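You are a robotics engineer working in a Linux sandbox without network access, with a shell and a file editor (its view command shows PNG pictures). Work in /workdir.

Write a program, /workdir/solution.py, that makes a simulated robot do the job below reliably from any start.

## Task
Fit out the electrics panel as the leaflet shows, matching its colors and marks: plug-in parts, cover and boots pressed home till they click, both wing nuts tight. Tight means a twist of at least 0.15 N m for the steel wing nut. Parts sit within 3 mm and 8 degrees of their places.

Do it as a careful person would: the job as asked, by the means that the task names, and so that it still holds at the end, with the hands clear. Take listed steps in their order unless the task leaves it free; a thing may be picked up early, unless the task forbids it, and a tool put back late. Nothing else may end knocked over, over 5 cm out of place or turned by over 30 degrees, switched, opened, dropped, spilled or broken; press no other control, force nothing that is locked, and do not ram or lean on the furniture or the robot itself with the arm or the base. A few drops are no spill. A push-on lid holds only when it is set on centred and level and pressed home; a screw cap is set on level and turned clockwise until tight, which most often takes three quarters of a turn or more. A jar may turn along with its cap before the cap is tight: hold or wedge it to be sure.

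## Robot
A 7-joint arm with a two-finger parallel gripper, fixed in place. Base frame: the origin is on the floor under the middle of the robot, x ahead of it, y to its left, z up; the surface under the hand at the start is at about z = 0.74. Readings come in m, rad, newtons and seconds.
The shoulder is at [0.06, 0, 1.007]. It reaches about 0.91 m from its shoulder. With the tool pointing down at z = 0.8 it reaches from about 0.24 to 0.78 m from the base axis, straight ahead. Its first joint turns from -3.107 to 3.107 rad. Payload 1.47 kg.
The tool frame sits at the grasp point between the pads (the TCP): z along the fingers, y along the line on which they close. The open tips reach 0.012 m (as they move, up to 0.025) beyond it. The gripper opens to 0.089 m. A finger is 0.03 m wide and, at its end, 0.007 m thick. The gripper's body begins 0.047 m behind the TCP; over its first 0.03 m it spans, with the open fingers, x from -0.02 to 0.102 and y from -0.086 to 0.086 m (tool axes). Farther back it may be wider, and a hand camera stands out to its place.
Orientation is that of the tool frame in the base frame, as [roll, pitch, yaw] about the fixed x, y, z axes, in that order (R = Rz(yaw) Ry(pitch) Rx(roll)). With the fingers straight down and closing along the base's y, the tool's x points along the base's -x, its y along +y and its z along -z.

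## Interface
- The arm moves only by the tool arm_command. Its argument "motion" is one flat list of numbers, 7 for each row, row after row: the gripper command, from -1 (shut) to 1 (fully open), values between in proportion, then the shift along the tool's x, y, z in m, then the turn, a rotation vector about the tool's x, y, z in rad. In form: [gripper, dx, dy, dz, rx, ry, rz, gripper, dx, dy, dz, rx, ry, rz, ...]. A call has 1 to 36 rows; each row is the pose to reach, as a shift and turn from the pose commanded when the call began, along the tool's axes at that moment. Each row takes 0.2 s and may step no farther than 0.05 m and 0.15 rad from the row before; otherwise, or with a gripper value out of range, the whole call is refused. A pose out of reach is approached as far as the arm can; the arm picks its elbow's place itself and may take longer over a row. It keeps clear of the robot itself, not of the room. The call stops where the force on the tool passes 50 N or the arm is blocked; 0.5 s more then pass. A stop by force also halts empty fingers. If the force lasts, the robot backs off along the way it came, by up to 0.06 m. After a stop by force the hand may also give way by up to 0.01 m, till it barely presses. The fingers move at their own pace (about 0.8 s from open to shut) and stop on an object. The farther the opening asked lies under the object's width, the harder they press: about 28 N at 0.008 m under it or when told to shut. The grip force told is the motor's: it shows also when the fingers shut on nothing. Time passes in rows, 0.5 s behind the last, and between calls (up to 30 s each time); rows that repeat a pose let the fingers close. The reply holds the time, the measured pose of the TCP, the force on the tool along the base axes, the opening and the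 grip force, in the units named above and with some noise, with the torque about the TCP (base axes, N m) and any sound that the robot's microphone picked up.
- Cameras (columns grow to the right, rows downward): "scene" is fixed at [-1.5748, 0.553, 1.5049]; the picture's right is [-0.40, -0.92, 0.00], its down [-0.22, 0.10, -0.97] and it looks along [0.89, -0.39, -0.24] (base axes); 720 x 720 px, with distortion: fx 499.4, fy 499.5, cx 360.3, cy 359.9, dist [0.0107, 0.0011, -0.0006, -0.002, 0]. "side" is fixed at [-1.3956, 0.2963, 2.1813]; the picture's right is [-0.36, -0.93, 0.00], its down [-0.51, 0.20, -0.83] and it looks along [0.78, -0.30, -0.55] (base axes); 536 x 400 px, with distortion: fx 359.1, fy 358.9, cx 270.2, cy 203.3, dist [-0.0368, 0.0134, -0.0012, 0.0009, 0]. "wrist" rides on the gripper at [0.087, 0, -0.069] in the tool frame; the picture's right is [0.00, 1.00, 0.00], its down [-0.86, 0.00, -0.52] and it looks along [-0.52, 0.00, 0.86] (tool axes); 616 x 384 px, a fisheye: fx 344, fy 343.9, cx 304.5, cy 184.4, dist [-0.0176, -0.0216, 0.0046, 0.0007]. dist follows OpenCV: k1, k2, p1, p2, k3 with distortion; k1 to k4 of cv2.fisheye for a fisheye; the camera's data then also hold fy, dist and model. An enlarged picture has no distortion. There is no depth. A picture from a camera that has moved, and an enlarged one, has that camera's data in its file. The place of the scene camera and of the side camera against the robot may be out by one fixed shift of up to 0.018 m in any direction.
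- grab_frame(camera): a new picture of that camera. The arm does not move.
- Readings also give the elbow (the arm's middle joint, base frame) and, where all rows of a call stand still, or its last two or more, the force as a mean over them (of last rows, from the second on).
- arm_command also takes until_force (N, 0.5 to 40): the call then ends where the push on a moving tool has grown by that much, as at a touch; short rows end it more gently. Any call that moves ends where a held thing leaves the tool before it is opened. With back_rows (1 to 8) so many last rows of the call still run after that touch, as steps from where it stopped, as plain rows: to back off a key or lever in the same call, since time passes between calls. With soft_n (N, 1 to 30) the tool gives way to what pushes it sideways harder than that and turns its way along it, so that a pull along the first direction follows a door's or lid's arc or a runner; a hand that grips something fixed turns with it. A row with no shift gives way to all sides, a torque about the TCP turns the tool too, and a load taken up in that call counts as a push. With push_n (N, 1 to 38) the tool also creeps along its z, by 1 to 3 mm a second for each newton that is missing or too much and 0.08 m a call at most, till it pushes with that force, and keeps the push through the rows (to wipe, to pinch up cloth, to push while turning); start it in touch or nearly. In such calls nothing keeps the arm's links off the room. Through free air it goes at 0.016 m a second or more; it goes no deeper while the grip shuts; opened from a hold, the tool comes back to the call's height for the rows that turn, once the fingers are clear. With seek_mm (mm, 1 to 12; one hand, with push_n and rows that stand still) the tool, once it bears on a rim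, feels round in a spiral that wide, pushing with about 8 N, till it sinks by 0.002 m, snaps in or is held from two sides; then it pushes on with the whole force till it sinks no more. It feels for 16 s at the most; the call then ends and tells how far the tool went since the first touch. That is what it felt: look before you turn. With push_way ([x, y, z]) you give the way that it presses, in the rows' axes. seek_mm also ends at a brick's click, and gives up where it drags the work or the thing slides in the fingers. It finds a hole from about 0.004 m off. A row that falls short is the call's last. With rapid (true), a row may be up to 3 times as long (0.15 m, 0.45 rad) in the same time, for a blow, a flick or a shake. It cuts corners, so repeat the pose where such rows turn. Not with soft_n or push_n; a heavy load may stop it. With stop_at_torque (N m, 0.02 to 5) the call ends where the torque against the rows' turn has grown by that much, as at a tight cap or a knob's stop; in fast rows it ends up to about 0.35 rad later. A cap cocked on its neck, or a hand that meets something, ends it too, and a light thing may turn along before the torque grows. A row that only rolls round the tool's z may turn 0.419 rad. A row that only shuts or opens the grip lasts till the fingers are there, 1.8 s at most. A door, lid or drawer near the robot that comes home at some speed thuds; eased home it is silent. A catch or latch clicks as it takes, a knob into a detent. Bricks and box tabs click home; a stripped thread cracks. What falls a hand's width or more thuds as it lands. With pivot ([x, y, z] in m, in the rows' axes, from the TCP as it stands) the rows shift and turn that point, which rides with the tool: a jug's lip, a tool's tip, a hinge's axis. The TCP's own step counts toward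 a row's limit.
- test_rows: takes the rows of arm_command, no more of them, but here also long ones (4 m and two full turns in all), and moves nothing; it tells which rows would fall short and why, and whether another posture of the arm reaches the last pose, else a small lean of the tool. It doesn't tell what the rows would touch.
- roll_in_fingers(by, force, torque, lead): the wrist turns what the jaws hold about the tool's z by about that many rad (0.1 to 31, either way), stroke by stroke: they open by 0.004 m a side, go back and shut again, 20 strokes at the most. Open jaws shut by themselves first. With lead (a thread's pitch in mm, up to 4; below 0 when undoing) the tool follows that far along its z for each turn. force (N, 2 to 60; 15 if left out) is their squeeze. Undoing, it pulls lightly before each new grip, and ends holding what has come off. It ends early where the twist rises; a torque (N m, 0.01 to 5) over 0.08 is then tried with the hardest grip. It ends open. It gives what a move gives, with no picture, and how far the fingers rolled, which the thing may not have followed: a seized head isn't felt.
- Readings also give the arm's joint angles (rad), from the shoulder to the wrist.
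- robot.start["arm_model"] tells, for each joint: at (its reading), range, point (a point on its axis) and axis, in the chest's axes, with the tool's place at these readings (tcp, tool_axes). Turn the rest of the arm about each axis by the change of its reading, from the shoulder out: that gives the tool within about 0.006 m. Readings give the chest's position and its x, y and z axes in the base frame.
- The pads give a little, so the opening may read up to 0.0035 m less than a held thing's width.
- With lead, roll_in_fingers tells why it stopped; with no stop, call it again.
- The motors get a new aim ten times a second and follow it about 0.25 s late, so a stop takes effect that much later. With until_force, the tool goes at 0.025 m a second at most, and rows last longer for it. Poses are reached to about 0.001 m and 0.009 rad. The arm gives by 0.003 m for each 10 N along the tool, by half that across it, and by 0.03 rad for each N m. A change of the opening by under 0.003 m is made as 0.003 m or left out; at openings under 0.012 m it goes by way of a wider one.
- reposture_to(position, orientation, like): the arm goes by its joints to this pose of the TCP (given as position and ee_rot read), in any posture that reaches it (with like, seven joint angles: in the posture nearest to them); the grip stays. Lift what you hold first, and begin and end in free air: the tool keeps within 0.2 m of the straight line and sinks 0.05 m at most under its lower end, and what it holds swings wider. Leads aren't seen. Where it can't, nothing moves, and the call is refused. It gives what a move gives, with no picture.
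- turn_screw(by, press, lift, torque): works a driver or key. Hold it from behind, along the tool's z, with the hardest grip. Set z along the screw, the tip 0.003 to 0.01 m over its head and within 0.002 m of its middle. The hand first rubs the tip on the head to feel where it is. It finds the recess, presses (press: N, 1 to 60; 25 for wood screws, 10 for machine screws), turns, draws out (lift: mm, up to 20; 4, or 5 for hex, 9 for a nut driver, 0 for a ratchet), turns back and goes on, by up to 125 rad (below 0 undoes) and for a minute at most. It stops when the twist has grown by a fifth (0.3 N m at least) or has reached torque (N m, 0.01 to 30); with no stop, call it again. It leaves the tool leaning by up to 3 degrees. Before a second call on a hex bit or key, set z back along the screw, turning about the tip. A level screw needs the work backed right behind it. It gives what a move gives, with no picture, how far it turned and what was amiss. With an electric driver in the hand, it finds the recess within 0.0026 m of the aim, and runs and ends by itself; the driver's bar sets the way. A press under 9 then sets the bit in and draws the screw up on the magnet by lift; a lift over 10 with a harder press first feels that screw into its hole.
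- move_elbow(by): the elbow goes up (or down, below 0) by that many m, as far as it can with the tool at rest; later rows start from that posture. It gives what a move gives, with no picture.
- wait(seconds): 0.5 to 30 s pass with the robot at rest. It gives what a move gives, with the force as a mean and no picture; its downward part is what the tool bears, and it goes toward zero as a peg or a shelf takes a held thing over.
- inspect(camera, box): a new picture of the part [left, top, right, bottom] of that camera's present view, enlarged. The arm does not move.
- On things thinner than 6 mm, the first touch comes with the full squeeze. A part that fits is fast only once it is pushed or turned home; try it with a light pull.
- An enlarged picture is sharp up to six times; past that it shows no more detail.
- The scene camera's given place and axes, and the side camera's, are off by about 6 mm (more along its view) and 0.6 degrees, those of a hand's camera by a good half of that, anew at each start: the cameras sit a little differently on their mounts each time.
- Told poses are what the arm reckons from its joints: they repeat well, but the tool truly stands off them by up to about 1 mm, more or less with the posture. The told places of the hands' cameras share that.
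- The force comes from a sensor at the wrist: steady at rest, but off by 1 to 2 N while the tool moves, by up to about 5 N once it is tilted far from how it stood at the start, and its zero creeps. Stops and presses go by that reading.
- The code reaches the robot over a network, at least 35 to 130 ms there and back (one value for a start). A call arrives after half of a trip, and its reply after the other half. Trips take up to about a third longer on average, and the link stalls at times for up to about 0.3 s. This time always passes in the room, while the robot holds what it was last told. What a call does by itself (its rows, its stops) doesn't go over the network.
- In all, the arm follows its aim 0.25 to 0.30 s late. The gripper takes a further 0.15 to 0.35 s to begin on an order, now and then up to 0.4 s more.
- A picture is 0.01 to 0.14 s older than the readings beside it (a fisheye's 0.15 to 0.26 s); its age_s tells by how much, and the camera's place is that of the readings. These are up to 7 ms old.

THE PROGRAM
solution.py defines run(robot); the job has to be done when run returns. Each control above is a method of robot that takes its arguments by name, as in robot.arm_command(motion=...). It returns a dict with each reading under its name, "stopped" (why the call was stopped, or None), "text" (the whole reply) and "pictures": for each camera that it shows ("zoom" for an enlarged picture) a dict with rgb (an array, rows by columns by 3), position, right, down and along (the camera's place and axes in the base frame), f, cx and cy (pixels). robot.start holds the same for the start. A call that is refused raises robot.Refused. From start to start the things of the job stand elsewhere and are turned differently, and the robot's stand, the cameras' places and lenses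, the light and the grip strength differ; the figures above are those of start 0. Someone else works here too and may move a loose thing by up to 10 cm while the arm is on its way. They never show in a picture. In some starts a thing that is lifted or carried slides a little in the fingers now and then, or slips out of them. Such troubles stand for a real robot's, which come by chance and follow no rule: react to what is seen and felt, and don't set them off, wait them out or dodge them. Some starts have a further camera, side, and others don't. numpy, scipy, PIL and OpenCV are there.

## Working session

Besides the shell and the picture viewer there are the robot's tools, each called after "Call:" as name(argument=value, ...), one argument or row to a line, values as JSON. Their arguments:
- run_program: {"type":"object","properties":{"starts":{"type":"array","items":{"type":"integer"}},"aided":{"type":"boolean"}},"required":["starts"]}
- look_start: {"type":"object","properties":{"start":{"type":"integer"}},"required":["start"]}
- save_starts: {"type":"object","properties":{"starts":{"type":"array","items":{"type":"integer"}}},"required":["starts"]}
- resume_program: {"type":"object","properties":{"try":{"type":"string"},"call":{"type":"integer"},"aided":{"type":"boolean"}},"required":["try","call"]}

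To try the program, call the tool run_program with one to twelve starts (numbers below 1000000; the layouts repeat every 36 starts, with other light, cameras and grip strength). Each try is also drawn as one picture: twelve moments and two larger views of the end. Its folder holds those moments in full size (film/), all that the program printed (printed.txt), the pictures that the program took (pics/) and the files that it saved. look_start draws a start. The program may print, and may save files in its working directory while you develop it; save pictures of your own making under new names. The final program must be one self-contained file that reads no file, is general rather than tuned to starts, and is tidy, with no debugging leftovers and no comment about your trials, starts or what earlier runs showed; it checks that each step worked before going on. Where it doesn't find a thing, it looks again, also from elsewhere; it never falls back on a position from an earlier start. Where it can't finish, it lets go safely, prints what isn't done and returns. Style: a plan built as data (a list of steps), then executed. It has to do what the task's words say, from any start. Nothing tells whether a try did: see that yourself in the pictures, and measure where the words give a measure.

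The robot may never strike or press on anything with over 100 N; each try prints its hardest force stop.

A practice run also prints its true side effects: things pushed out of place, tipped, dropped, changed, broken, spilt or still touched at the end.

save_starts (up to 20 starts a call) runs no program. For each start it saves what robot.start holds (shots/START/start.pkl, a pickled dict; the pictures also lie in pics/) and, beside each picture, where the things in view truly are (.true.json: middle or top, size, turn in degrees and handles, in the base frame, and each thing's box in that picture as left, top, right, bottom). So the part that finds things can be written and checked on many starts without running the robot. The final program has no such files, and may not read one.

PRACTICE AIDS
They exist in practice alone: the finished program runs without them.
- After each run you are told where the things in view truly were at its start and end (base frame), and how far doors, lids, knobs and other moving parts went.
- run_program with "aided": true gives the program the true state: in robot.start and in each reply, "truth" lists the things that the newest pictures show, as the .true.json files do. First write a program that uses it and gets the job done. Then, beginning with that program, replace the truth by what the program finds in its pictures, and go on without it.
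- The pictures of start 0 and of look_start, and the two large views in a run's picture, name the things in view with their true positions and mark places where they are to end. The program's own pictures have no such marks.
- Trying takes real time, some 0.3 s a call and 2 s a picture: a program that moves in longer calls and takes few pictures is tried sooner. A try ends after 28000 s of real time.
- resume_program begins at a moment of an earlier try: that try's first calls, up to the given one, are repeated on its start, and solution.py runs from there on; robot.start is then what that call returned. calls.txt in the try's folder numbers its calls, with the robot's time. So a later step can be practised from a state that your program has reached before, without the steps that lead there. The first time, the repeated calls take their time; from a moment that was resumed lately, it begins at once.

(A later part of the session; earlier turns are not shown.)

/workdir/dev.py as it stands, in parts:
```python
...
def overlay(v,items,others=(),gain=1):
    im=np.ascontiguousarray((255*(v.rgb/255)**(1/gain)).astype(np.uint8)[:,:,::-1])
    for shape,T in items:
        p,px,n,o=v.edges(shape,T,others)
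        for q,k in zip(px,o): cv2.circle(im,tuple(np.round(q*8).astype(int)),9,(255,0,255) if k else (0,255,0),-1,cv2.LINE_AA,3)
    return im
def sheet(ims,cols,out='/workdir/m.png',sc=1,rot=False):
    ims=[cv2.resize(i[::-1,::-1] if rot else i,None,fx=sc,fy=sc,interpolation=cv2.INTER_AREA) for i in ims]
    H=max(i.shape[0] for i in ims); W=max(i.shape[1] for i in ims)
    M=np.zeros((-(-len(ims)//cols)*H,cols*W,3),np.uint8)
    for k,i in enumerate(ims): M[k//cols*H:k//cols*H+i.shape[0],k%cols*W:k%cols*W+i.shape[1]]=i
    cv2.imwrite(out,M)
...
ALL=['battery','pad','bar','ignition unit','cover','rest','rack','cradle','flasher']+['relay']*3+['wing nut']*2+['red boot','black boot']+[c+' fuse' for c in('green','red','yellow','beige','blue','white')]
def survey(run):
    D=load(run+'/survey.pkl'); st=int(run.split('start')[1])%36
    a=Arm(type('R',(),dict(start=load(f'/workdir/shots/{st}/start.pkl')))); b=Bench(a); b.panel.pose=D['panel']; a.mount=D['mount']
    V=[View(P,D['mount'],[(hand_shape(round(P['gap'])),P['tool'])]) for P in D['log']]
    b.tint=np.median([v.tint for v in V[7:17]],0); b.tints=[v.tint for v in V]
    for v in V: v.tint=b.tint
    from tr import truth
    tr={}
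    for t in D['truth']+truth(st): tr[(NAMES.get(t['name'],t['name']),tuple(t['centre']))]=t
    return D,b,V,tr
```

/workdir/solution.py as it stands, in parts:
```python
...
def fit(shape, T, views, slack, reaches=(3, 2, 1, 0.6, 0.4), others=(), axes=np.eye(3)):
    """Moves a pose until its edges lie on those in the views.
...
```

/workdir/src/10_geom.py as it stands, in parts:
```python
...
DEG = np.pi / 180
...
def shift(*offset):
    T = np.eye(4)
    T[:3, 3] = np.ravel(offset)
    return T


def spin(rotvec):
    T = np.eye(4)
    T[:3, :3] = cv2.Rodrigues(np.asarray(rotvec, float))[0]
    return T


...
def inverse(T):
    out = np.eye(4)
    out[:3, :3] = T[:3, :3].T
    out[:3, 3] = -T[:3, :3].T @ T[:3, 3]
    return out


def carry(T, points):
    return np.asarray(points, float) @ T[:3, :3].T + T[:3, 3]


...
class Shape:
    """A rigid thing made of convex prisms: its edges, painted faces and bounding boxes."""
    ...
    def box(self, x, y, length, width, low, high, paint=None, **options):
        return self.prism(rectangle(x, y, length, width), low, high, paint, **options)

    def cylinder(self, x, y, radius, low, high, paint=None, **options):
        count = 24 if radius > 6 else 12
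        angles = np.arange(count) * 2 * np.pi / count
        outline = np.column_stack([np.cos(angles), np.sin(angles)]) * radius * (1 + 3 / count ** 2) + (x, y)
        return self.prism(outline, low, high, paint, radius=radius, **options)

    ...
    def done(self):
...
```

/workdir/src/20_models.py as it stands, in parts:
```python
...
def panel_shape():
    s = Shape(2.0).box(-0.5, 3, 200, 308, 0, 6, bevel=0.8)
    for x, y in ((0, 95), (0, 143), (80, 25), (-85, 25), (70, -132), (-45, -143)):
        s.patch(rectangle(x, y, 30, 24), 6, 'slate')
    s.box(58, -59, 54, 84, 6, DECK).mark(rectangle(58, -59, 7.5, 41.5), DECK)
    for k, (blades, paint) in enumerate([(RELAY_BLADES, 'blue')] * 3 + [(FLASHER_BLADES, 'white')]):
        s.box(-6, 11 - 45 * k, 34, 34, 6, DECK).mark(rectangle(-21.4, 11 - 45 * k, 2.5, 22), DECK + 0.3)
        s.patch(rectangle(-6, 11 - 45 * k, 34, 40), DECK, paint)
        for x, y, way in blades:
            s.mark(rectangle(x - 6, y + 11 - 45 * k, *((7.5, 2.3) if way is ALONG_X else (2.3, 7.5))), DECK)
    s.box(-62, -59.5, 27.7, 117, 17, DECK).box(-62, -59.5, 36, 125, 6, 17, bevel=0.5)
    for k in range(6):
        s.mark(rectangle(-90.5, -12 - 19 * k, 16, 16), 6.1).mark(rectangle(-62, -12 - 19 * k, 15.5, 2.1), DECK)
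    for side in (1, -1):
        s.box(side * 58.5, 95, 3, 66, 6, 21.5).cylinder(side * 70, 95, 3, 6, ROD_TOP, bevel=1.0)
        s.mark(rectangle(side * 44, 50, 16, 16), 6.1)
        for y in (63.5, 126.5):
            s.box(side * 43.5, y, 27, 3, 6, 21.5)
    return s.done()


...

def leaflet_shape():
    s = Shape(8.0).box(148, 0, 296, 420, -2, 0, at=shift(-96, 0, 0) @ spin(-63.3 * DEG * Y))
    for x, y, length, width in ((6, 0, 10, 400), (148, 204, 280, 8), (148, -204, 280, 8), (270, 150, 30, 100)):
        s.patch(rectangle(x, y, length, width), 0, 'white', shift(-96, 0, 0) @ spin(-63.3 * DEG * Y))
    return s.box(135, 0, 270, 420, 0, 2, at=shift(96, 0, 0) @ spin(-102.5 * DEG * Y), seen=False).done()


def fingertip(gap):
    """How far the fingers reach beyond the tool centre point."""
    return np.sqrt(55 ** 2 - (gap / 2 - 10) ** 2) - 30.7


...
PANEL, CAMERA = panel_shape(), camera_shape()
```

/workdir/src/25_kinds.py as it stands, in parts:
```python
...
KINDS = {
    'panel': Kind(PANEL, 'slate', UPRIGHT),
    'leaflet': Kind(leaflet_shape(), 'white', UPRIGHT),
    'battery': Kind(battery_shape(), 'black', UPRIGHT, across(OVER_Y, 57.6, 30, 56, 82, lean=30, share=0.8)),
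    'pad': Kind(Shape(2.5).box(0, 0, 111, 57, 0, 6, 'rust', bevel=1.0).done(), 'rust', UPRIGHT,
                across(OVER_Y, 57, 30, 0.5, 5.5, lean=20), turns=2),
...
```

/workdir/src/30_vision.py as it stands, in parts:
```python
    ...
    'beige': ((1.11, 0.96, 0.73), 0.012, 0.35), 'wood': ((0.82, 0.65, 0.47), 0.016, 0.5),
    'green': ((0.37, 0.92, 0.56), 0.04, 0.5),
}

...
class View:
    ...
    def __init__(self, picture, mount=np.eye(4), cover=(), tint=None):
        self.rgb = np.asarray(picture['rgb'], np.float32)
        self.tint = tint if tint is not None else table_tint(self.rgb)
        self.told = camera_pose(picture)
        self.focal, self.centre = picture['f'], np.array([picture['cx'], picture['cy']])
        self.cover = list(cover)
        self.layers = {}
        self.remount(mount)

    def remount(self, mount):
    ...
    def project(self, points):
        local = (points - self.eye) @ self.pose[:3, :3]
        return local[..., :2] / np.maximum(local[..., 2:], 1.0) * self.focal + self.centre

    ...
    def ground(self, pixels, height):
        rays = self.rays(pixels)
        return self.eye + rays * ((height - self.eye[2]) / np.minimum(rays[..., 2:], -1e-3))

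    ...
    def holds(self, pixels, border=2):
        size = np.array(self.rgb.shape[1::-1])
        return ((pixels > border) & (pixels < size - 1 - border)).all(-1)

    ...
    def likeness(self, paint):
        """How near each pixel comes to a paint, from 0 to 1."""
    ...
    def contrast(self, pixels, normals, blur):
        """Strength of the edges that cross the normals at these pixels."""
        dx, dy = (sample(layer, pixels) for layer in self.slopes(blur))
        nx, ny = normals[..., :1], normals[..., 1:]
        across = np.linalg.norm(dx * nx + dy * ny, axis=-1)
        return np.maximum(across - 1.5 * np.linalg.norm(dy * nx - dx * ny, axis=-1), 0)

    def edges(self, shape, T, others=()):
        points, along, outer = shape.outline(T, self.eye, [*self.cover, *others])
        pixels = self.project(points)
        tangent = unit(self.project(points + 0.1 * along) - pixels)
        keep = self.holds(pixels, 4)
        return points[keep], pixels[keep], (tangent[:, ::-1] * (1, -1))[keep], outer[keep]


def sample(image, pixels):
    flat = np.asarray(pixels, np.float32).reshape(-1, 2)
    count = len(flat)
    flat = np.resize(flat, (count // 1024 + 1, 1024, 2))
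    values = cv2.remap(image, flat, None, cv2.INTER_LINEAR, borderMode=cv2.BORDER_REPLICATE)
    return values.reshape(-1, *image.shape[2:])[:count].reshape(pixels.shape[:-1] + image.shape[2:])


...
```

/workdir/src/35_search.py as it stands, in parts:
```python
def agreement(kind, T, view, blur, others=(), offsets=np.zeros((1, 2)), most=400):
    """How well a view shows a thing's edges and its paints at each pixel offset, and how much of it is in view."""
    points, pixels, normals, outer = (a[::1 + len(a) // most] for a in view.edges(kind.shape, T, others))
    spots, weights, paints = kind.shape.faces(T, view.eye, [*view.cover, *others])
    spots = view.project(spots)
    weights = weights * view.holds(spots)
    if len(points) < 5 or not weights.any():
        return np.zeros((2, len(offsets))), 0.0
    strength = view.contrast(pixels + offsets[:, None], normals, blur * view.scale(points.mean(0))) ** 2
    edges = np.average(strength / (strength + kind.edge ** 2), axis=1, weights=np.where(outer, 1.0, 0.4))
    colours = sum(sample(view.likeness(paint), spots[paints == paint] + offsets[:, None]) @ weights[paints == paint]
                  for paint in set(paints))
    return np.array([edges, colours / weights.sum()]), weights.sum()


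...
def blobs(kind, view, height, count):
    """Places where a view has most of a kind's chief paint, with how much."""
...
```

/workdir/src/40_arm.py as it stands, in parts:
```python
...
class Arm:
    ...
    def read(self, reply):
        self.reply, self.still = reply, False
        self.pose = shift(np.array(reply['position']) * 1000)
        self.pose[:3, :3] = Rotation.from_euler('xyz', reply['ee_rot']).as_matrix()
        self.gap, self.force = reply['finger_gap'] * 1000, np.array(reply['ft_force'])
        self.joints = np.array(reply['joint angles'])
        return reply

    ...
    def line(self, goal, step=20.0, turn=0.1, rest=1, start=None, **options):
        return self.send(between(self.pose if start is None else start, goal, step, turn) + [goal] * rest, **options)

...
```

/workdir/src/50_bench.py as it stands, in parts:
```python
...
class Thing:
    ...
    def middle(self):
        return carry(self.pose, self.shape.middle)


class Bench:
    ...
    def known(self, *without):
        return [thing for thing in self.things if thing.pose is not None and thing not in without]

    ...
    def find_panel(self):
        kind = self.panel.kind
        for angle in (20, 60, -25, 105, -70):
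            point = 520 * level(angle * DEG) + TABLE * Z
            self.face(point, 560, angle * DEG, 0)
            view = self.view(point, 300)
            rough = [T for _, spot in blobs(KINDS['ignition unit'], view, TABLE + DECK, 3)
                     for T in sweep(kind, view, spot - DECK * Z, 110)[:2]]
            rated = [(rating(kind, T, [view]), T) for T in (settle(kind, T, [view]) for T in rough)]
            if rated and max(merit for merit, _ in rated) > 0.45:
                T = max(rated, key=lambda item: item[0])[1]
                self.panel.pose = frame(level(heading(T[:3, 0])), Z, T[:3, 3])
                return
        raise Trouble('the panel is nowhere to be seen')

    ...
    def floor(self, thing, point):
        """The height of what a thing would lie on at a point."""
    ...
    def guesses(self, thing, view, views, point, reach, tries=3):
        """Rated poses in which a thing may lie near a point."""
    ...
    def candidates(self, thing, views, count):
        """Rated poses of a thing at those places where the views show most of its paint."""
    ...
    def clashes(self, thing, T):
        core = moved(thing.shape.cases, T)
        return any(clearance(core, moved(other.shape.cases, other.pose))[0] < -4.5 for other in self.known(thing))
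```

View /workdir/m.png

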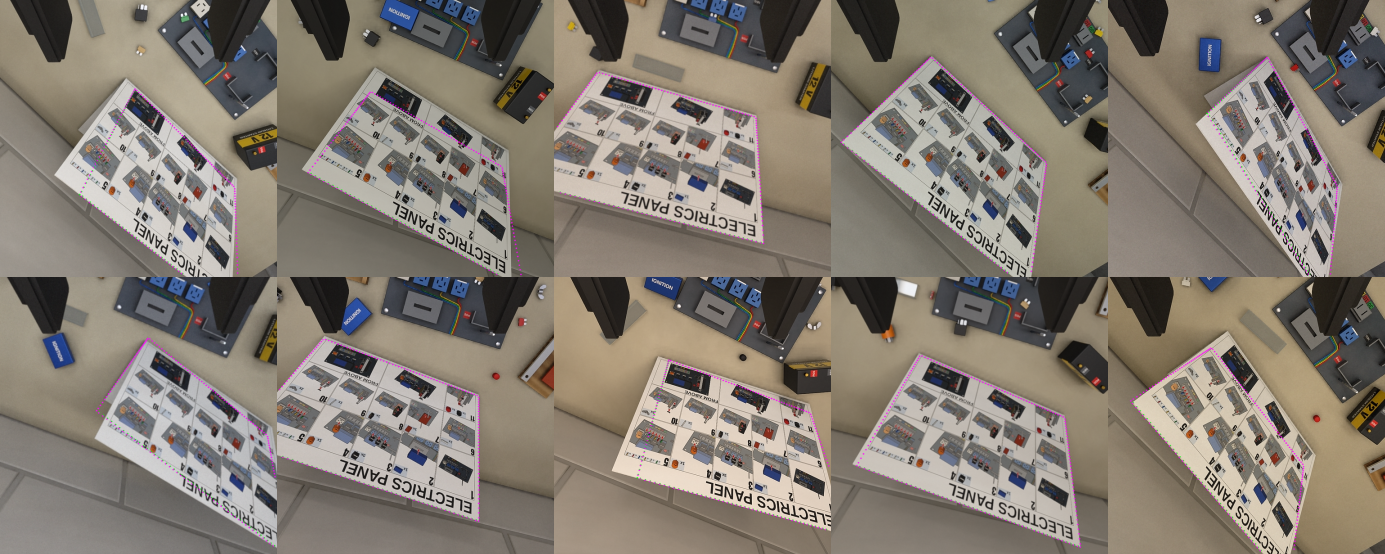

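```bash
cd /workdir && cat > t20.py <<'E'
exec(open('/workdir/dev.py').read())
D,b,V,tr=survey('runs/013_start1'); v=V[2]
T=fit(PANEL,D['panel'],[v],(9,9,9,3,3,3),(4,3,2,1,.6,.4))
for sx,sy in ((1,1),(1,-1),(-1,1),(-1,-1)):
    g=np.array([(sx*88+x,3+sy*142+y,7) for x in np.arange(-9,9,.3) for y in np.arange(-9,9,.3)]); px=v.project(carry(T,g))
    if v.holds(px).all():
        m=sample(v.rgb,px)[:,2]>120; print(g[m].mean(0),'r %.1f'%np.sqrt(m.sum()*.09/np.pi))
E
python3 t20.py; grep -n "def \|^class " src/50_bench.py src/35_search.py
```

```text
[ 88.79 146.72   7.  ] r 4.9
[  88.72 -140.51    7.  ] r 5.2
[-89.32 147.5    7.  ] r 4.8
[ -89.53 -140.91    7.  ] r 4.9
src/50_bench.py:5:class Thing:
src/50_bench.py:6:    def __init__(self, name, pose=None):
src/50_bench.py:10:    def middle(self):
src/50_bench.py:14:class Bench:
src/50_bench.py:17:    def __init__(self, arm):
src/50_bench.py:23:    def known(self, *without):
src/50_bench.py:26:    def others(self, *without):
src/50_bench.py:29:    def table(self):
src/50_bench.py:32:    def obstacles(self, *without):
src/50_bench.py:37:    def view(self, points, margin):
src/50_bench.py:42:    def face(self, point, distance, side, tilt):
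src/50_bench.py:59:    def find_panel(self):
src/50_bench.py:74:    def calibrate(self):
src/50_bench.py:92:    def floor(self, thing, point):
src/50_bench.py:103:    def guesses(self, thing, view, views, point, reach, tries=3):
src/50_bench.py:112:    def candidates(self, thing, views, count):
src/50_bench.py:128:    def take_stock(self, things, views):
src/50_bench.py:141:    def clashes(self, thing, T):
src/35_search.py:3:def agreement(kind, T, view, blur, others=(), offsets=np.zeros((1, 2)), most=400):
src/35_search.py:18:def rating(kind, T, views, others=(), play=0.8):
src/35_search.py:28:def sweep(kind, view, point, reach, others=(), rests=None):
src/35_search.py:46:def settle(kind, T, views, others=(), loose=1.0):
src/35_search.py:53:def blobs(kind, view, height, count):
```

```bash
cd /workdir && python3 - <<'E'
s=open('src/20_models.py').read()
if 'screw' not in s and '-0.5 + side * 89' not in s:
    s=s.replace('''        for y in (63.5, 126.5):
''','''        for y in (-140.7, 147):
            s.cylinder(-0.5 + side * 89, y, 5, 6, 8.5, bevel=1.2)
        for y in (63.5, 126.5):
''')
a=s.index('def leaflet_shape'); b=s.index('def fingertip')
s=s[:a]+'''def leaflet_shape():
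    s = Shape(8.0).box(148, 0, 296, 430, -2, 2, at=shift(-96, 0, 0) @ spin(-63.3 * DEG * Y), seen=False)
    return s.box(135, 0, 270, 430, -2, 2, at=shift(96, 0, 0) @ spin(-102.5 * DEG * Y), seen=False).done()


'''+s[b:]
open('src/20_models.py','w').write(s)

s=open('src/30_vision.py').read()
s=s.replace("""    'green': ((0.37, 0.92, 0.56), 0.04, 0.5),
""","""    'green': ((0.37, 0.92, 0.56), 0.04, 0.5), 'table': ((1.0, 1.0, 1.0), 0.008, 0.4),
""")
s=s.replace('''        self.layers = {}
''','''        self.layers = {}
        self.lines = np.zeros((*self.rgb.shape[:2], 2), np.float32)
''')
s=s.replace('''    def edges(self, shape, T, others=()):''','''    def discount(self, shape, T):
        """Notes where a known thing's edges run, so that they don't speak for another."""
        points, pixels, normals, _ = self.edges(shape, T)
        for point, pixel, (x, y) in zip(points, pixels, normals):
            scale = self.scale(point)
            ends = np.rint(pixel + np.outer((1, -1), (y, -x)) * scale * shape.step / 2).astype(int).tolist()
            cv2.line(self.lines, *ends, (x * x - y * y, 2 * x * y), int(2 * scale) + 1)

    def novelty(self, pixels, normals):
        x, y = normals.T
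        alike = (sample(self.lines, pixels) * np.column_stack([x * x - y * y, 2 * x * y])).sum(-1)
        return 1 - 0.75 * np.clip(alike, 0, 1) ** 4

    def edges(self, shape, T, others=()):''')
open('src/30_vision.py','w').write(s)

s=open('src/35_search.py').read()
s=s.replace('''    strength = view.contrast(pixels + offsets[:, None], normals, blur * view.scale(points.mean(0))) ** 2
    edges = np.average(strength / (strength + kind.edge ** 2), axis=1, weights=np.where(outer, 1.0, 0.4))
''','''    pixels = pixels + offsets[:, None]
    strength = view.contrast(pixels, normals, blur * view.scale(points.mean(0))) ** 2
    support = strength / (strength + kind.edge ** 2) * view.novelty(pixels, normals)
    edges = np.average(support, axis=1, weights=np.where(outer, 1.0, 0.4))
''')
a=s.index('def blobs')
s=s[:a]+'''def blobs(kind, view, height, count, others=()):
    """Places where a view has most of a kind's chief paint outside other things, with how much."""
    size = 0.7 * np.sqrt(np.ptp(carry(kind.rests[0], kind.shape.hull)[:, :2], axis=0).prod())
    size *= view.scale(view.ground(np.array(view.rgb.shape[1::-1]) / 2, height))
    paint = view.likeness(kind.paint).copy()
    for shape, T in others:
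        corners = np.clip(view.project(carry(T, shape.hull)), -9000, 9000)
        cv2.fillConvexPoly(paint, cv2.convexHull(corners.astype(np.int32)), 0)
    shrink = min(1.0, 12 / size)
    paint, bare = (cv2.resize(image, None, fx=shrink, fy=shrink, interpolation=cv2.INTER_AREA)
                   for image in (paint, view.likeness('table')))
    size *= shrink
    merit = cv2.GaussianBlur(paint, (0, 0), 0.35 * size) - 0.7 * cv2.GaussianBlur(paint, (0, 0), size)
    rows, columns = np.nonzero((merit == ndimage.maximum_filter(merit, int(1.5 * size))) & (merit > 0.04))
    best = np.argsort(-merit[rows, columns])[:count]
    rows, columns = rows[best], columns[best]
    points = view.ground((np.column_stack([columns, rows]) + 0.5) / shrink - 0.5, height)
    return list(zip(merit[rows, columns], points, cv2.GaussianBlur(bare, (0, 0), 1.3 * size)[rows, columns]))


def find_leaflet(panel, views):
    """The leaflet's pose: where its foot parts white paper from bare table, behind the panel."""
    grid = np.array(list(itertools.product(range(260, 380, 6), range(-180, 181, 8))))
    along = np.linspace(-205, 205, 11)
    paper = [(-93, y, 6) for y in along] + [(-96 + h / 2, y, h) for y in (-205, 205) for h in range(15, 90, 15)]
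    table = [(-102, y, 0) for y in along] + [(x, y, 0) for y in (-220, 220) for x in range(-96, -66, 6)]
    best = (0.0, None)
    for yaw in np.arange(-15, 16, 2) * DEG:
        total = seen = 0
        for view, (paint, spots) in itertools.product(views, (('metal', paper), ('table', table))):
            pixels = view.project(carry(panel, carry(spin(yaw * Z), spots) + np.c_[grid, 0 * grid[:, 0]][:, None]))
            inside = view.holds(pixels)
            total, seen = total + (sample(view.likeness(paint), pixels) * inside).sum(1), seen + inside.sum(1)
        merit = total / (seen + 5)
        if merit.max() > best[0]:
            best = merit.max(), panel @ shift(*grid[merit.argmax()], 0) @ spin(yaw * Z)
    return best[1]
'''
open('src/35_search.py','w').write(s)

s=open('src/50_bench.py').read()
s=s.replace("for _, spot in blobs(KINDS","for _, spot, _ in blobs(KINDS")
a=s.index('    def candidates'); b=s.index('    def clashes')
s=s[:a]+'''    def candidates(self, thing, views, count):
        """Rated poses of a thing at those places where the views show most of its paint."""
        kind, places = thing.kind, []
        top = self.floor(thing, np.zeros(3)) + carry(kind.rests[0], kind.shape.hull)[:, 2].max() * 0.8
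        masks = [(other.shape, other.pose) for other in self.known(thing, self.panel) if other.name != 'rest']
        spots = [(merit * (1 - np.abs(view.project(point) / view.rgb.shape[0] - 0.5).max() ** 4 * 8), point, bare, view)
                 for view in views for merit, point, bare in blobs(kind, view, top, 12, masks)]
        for _, point, bare, view in sorted(spots, key=lambda spot: -spot[0]):
            x, y, _ = carry(inverse(self.panel.pose), point)
            near = any(np.linalg.norm(point - other) < 0.8 * kind.shape.radius for other, _ in places)
            if (bare > 0.2 or (abs(x) < 115 and abs(y) < 170)) and not near:
                places.append((point, view))
        return [max(self.guesses(thing, view, views, point, 0.6 * kind.shape.radius), key=lambda guess: guess[0])
                for point, view in places[:count]]

    def take_stock(self, things, views):
        """Finds things in the views, one sort after the other."""
        for view in views:
            view.discount(PANEL, self.panel.pose)
        for name in dict.fromkeys(thing.name for thing in things):
            wanted = [thing for thing in things if thing.name == name]
            found = self.candidates(wanted[0], views, 4 if wanted[0].shape.radius > 30 else 7 + len(wanted))
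            self.found = getattr(self, 'found', []) + [(m, name, T) for m, T in found]
            for merit, T in sorted(found, key=lambda guess: -guess[0]):
                if wanted and merit > 0.25 and not self.clashes(wanted[0], T):
                    thing = wanted.pop()
                    thing.pose, thing.merit = T, merit

'''+s[b:]
open('src/50_bench.py','w').write(s)
s=open('dev.py').read()
a=s.index("ALL=["); b=s.index("def survey")
s=s[:a]+"ALL=['pad','rack','battery','bar','ignition unit','rest','cover','flasher','cradle']+['relay']*3+['red boot','black boot']+[c+' fuse' for c in('green','red','yellow','beige','blue','white')]+['wing nut']*2\n"+s[b:]
open('dev.py','w').write(s)
E
cat > t12.py <<'E'
exec(open('/workdir/dev.py').read())
for run in sys.argv[1:]:
    D,b,V,tr=survey(run); t=time.time()
    L=Thing('leaflet',find_leaflet(b.panel.pose,V[7:17])); b.things.append(L)
    T=[Thing(n) for n in ALL]; b.things+=T; b.take_stock(T,V[7:17])
    out=['leaf %s'%(inverse(b.panel.pose)@L.pose)[:2,3]]
    for th in T:
        c=[np.array(k[1])*1000 for k in tr if k[0]==th.name]
        if th.pose is None: out.append(th.name+':MISS'); continue
        e=min([np.linalg.norm((th.middle()-x)) for x in c],default=-1)
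        own=[x.middle() for x in T if x.name==th.name and x.pose is not None]
        false=max([m for m,n,P in b.found if n==th.name and min(np.linalg.norm(carry(P,th.shape.middle)-x) for x in own)>th.shape.radius],default=0)
        if e>7.5 or th.merit<0.45 or th.merit-false<0.12: out.append('%s %.2f/%.2f%s'%(th.name,th.merit,false,' ERR%.0f'%e if e>7.5 else ' ?'*(e<0)))
    print(run[9:],'%.0fs'%(time.time()-t),'; '.join(out))
    pickle.dump([(th.name,th.pose) for th in b.things],open(run+'/things.pkl','wb'))
sheet([overlay(v,[(th.shape,th.pose) for th in b.known(b.panel)]) for v in V[7:]],4,sc=0.62,rot=True)
E
export OMP_NUM_THREADS=1 OPENBLAS_NUM_THREADS=1; python3 t12.py runs/013_start{1,4,5,9,10} > a.txt & python3 t12.py runs/013_start{11,16,27,28,23} ; wait; cat a.txt
```

```text
start1 43s leaf [314. 100.]; ignition unit 0.26/0.62 ?; blue fuse 0.33/0.32 ERR228; wing nut:MISS
start4 43s leaf [290.  84.]; blue fuse 0.39/0.27 ERR150; wing nut:MISS; wing nut:MISSTraceback (most recent call last):
  File "/workdir/t12.py", line 13, in <module>
    if e>7.5 or th.merit<0.45 or th.merit-false<0.12: out.append('%s %.2f/%.2f%s'%(th.name,th.merit,false,' ERR%.0f'%e if e>7.5 else ' ?'*(e<0)))
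                                                                                                                                     ~~~~^^~~~~
TypeError: can't multiply sequence by non-int of type 'numpy.bool'
Traceback (most recent call last):
  File "/workdir/t12.py", line 13, in <module>
    if e>7.5 or th.merit<0.45 or th.merit-false<0.12: out.append('%s %.2f/%.2f%s'%(th.name,th.merit,false,' ERR%.0f'%e if e>7.5 else ' ?'*(e<0)))
                                                                                                                                     ~~~~^^~~~~
TypeError: can't multiply sequence by non-int of type 'numpy.bool'
```

```bash
cd /workdir && ls && wc -l src/*.py
```

```text
a.txt
build.py
c1.pkl
c2.pkl
cal1.pkl
dev.py
lib0.py
m.png
m2.png
mont.py
pics
runs
shots
solution.py
src
start0
t1.py
t10.py
t11.py
t12.py
t13.py
t14.py
t15.py
t16.py
t17.py
t18.py
t19.py
t2.py
t20.py
t3.py
t4.py
t5.py
t6.py
t7.py
t8.py
t9.py
tr.py
tri.py
x1.py
x2.py
xa.py
  234 src/10_geom.py
  142 src/20_models.py
  100 src/25_kinds.py
  197 src/30_vision.py
   91 src/35_search.py
  177 src/40_arm.py
  142 src/50_bench.py
 1083 total
```

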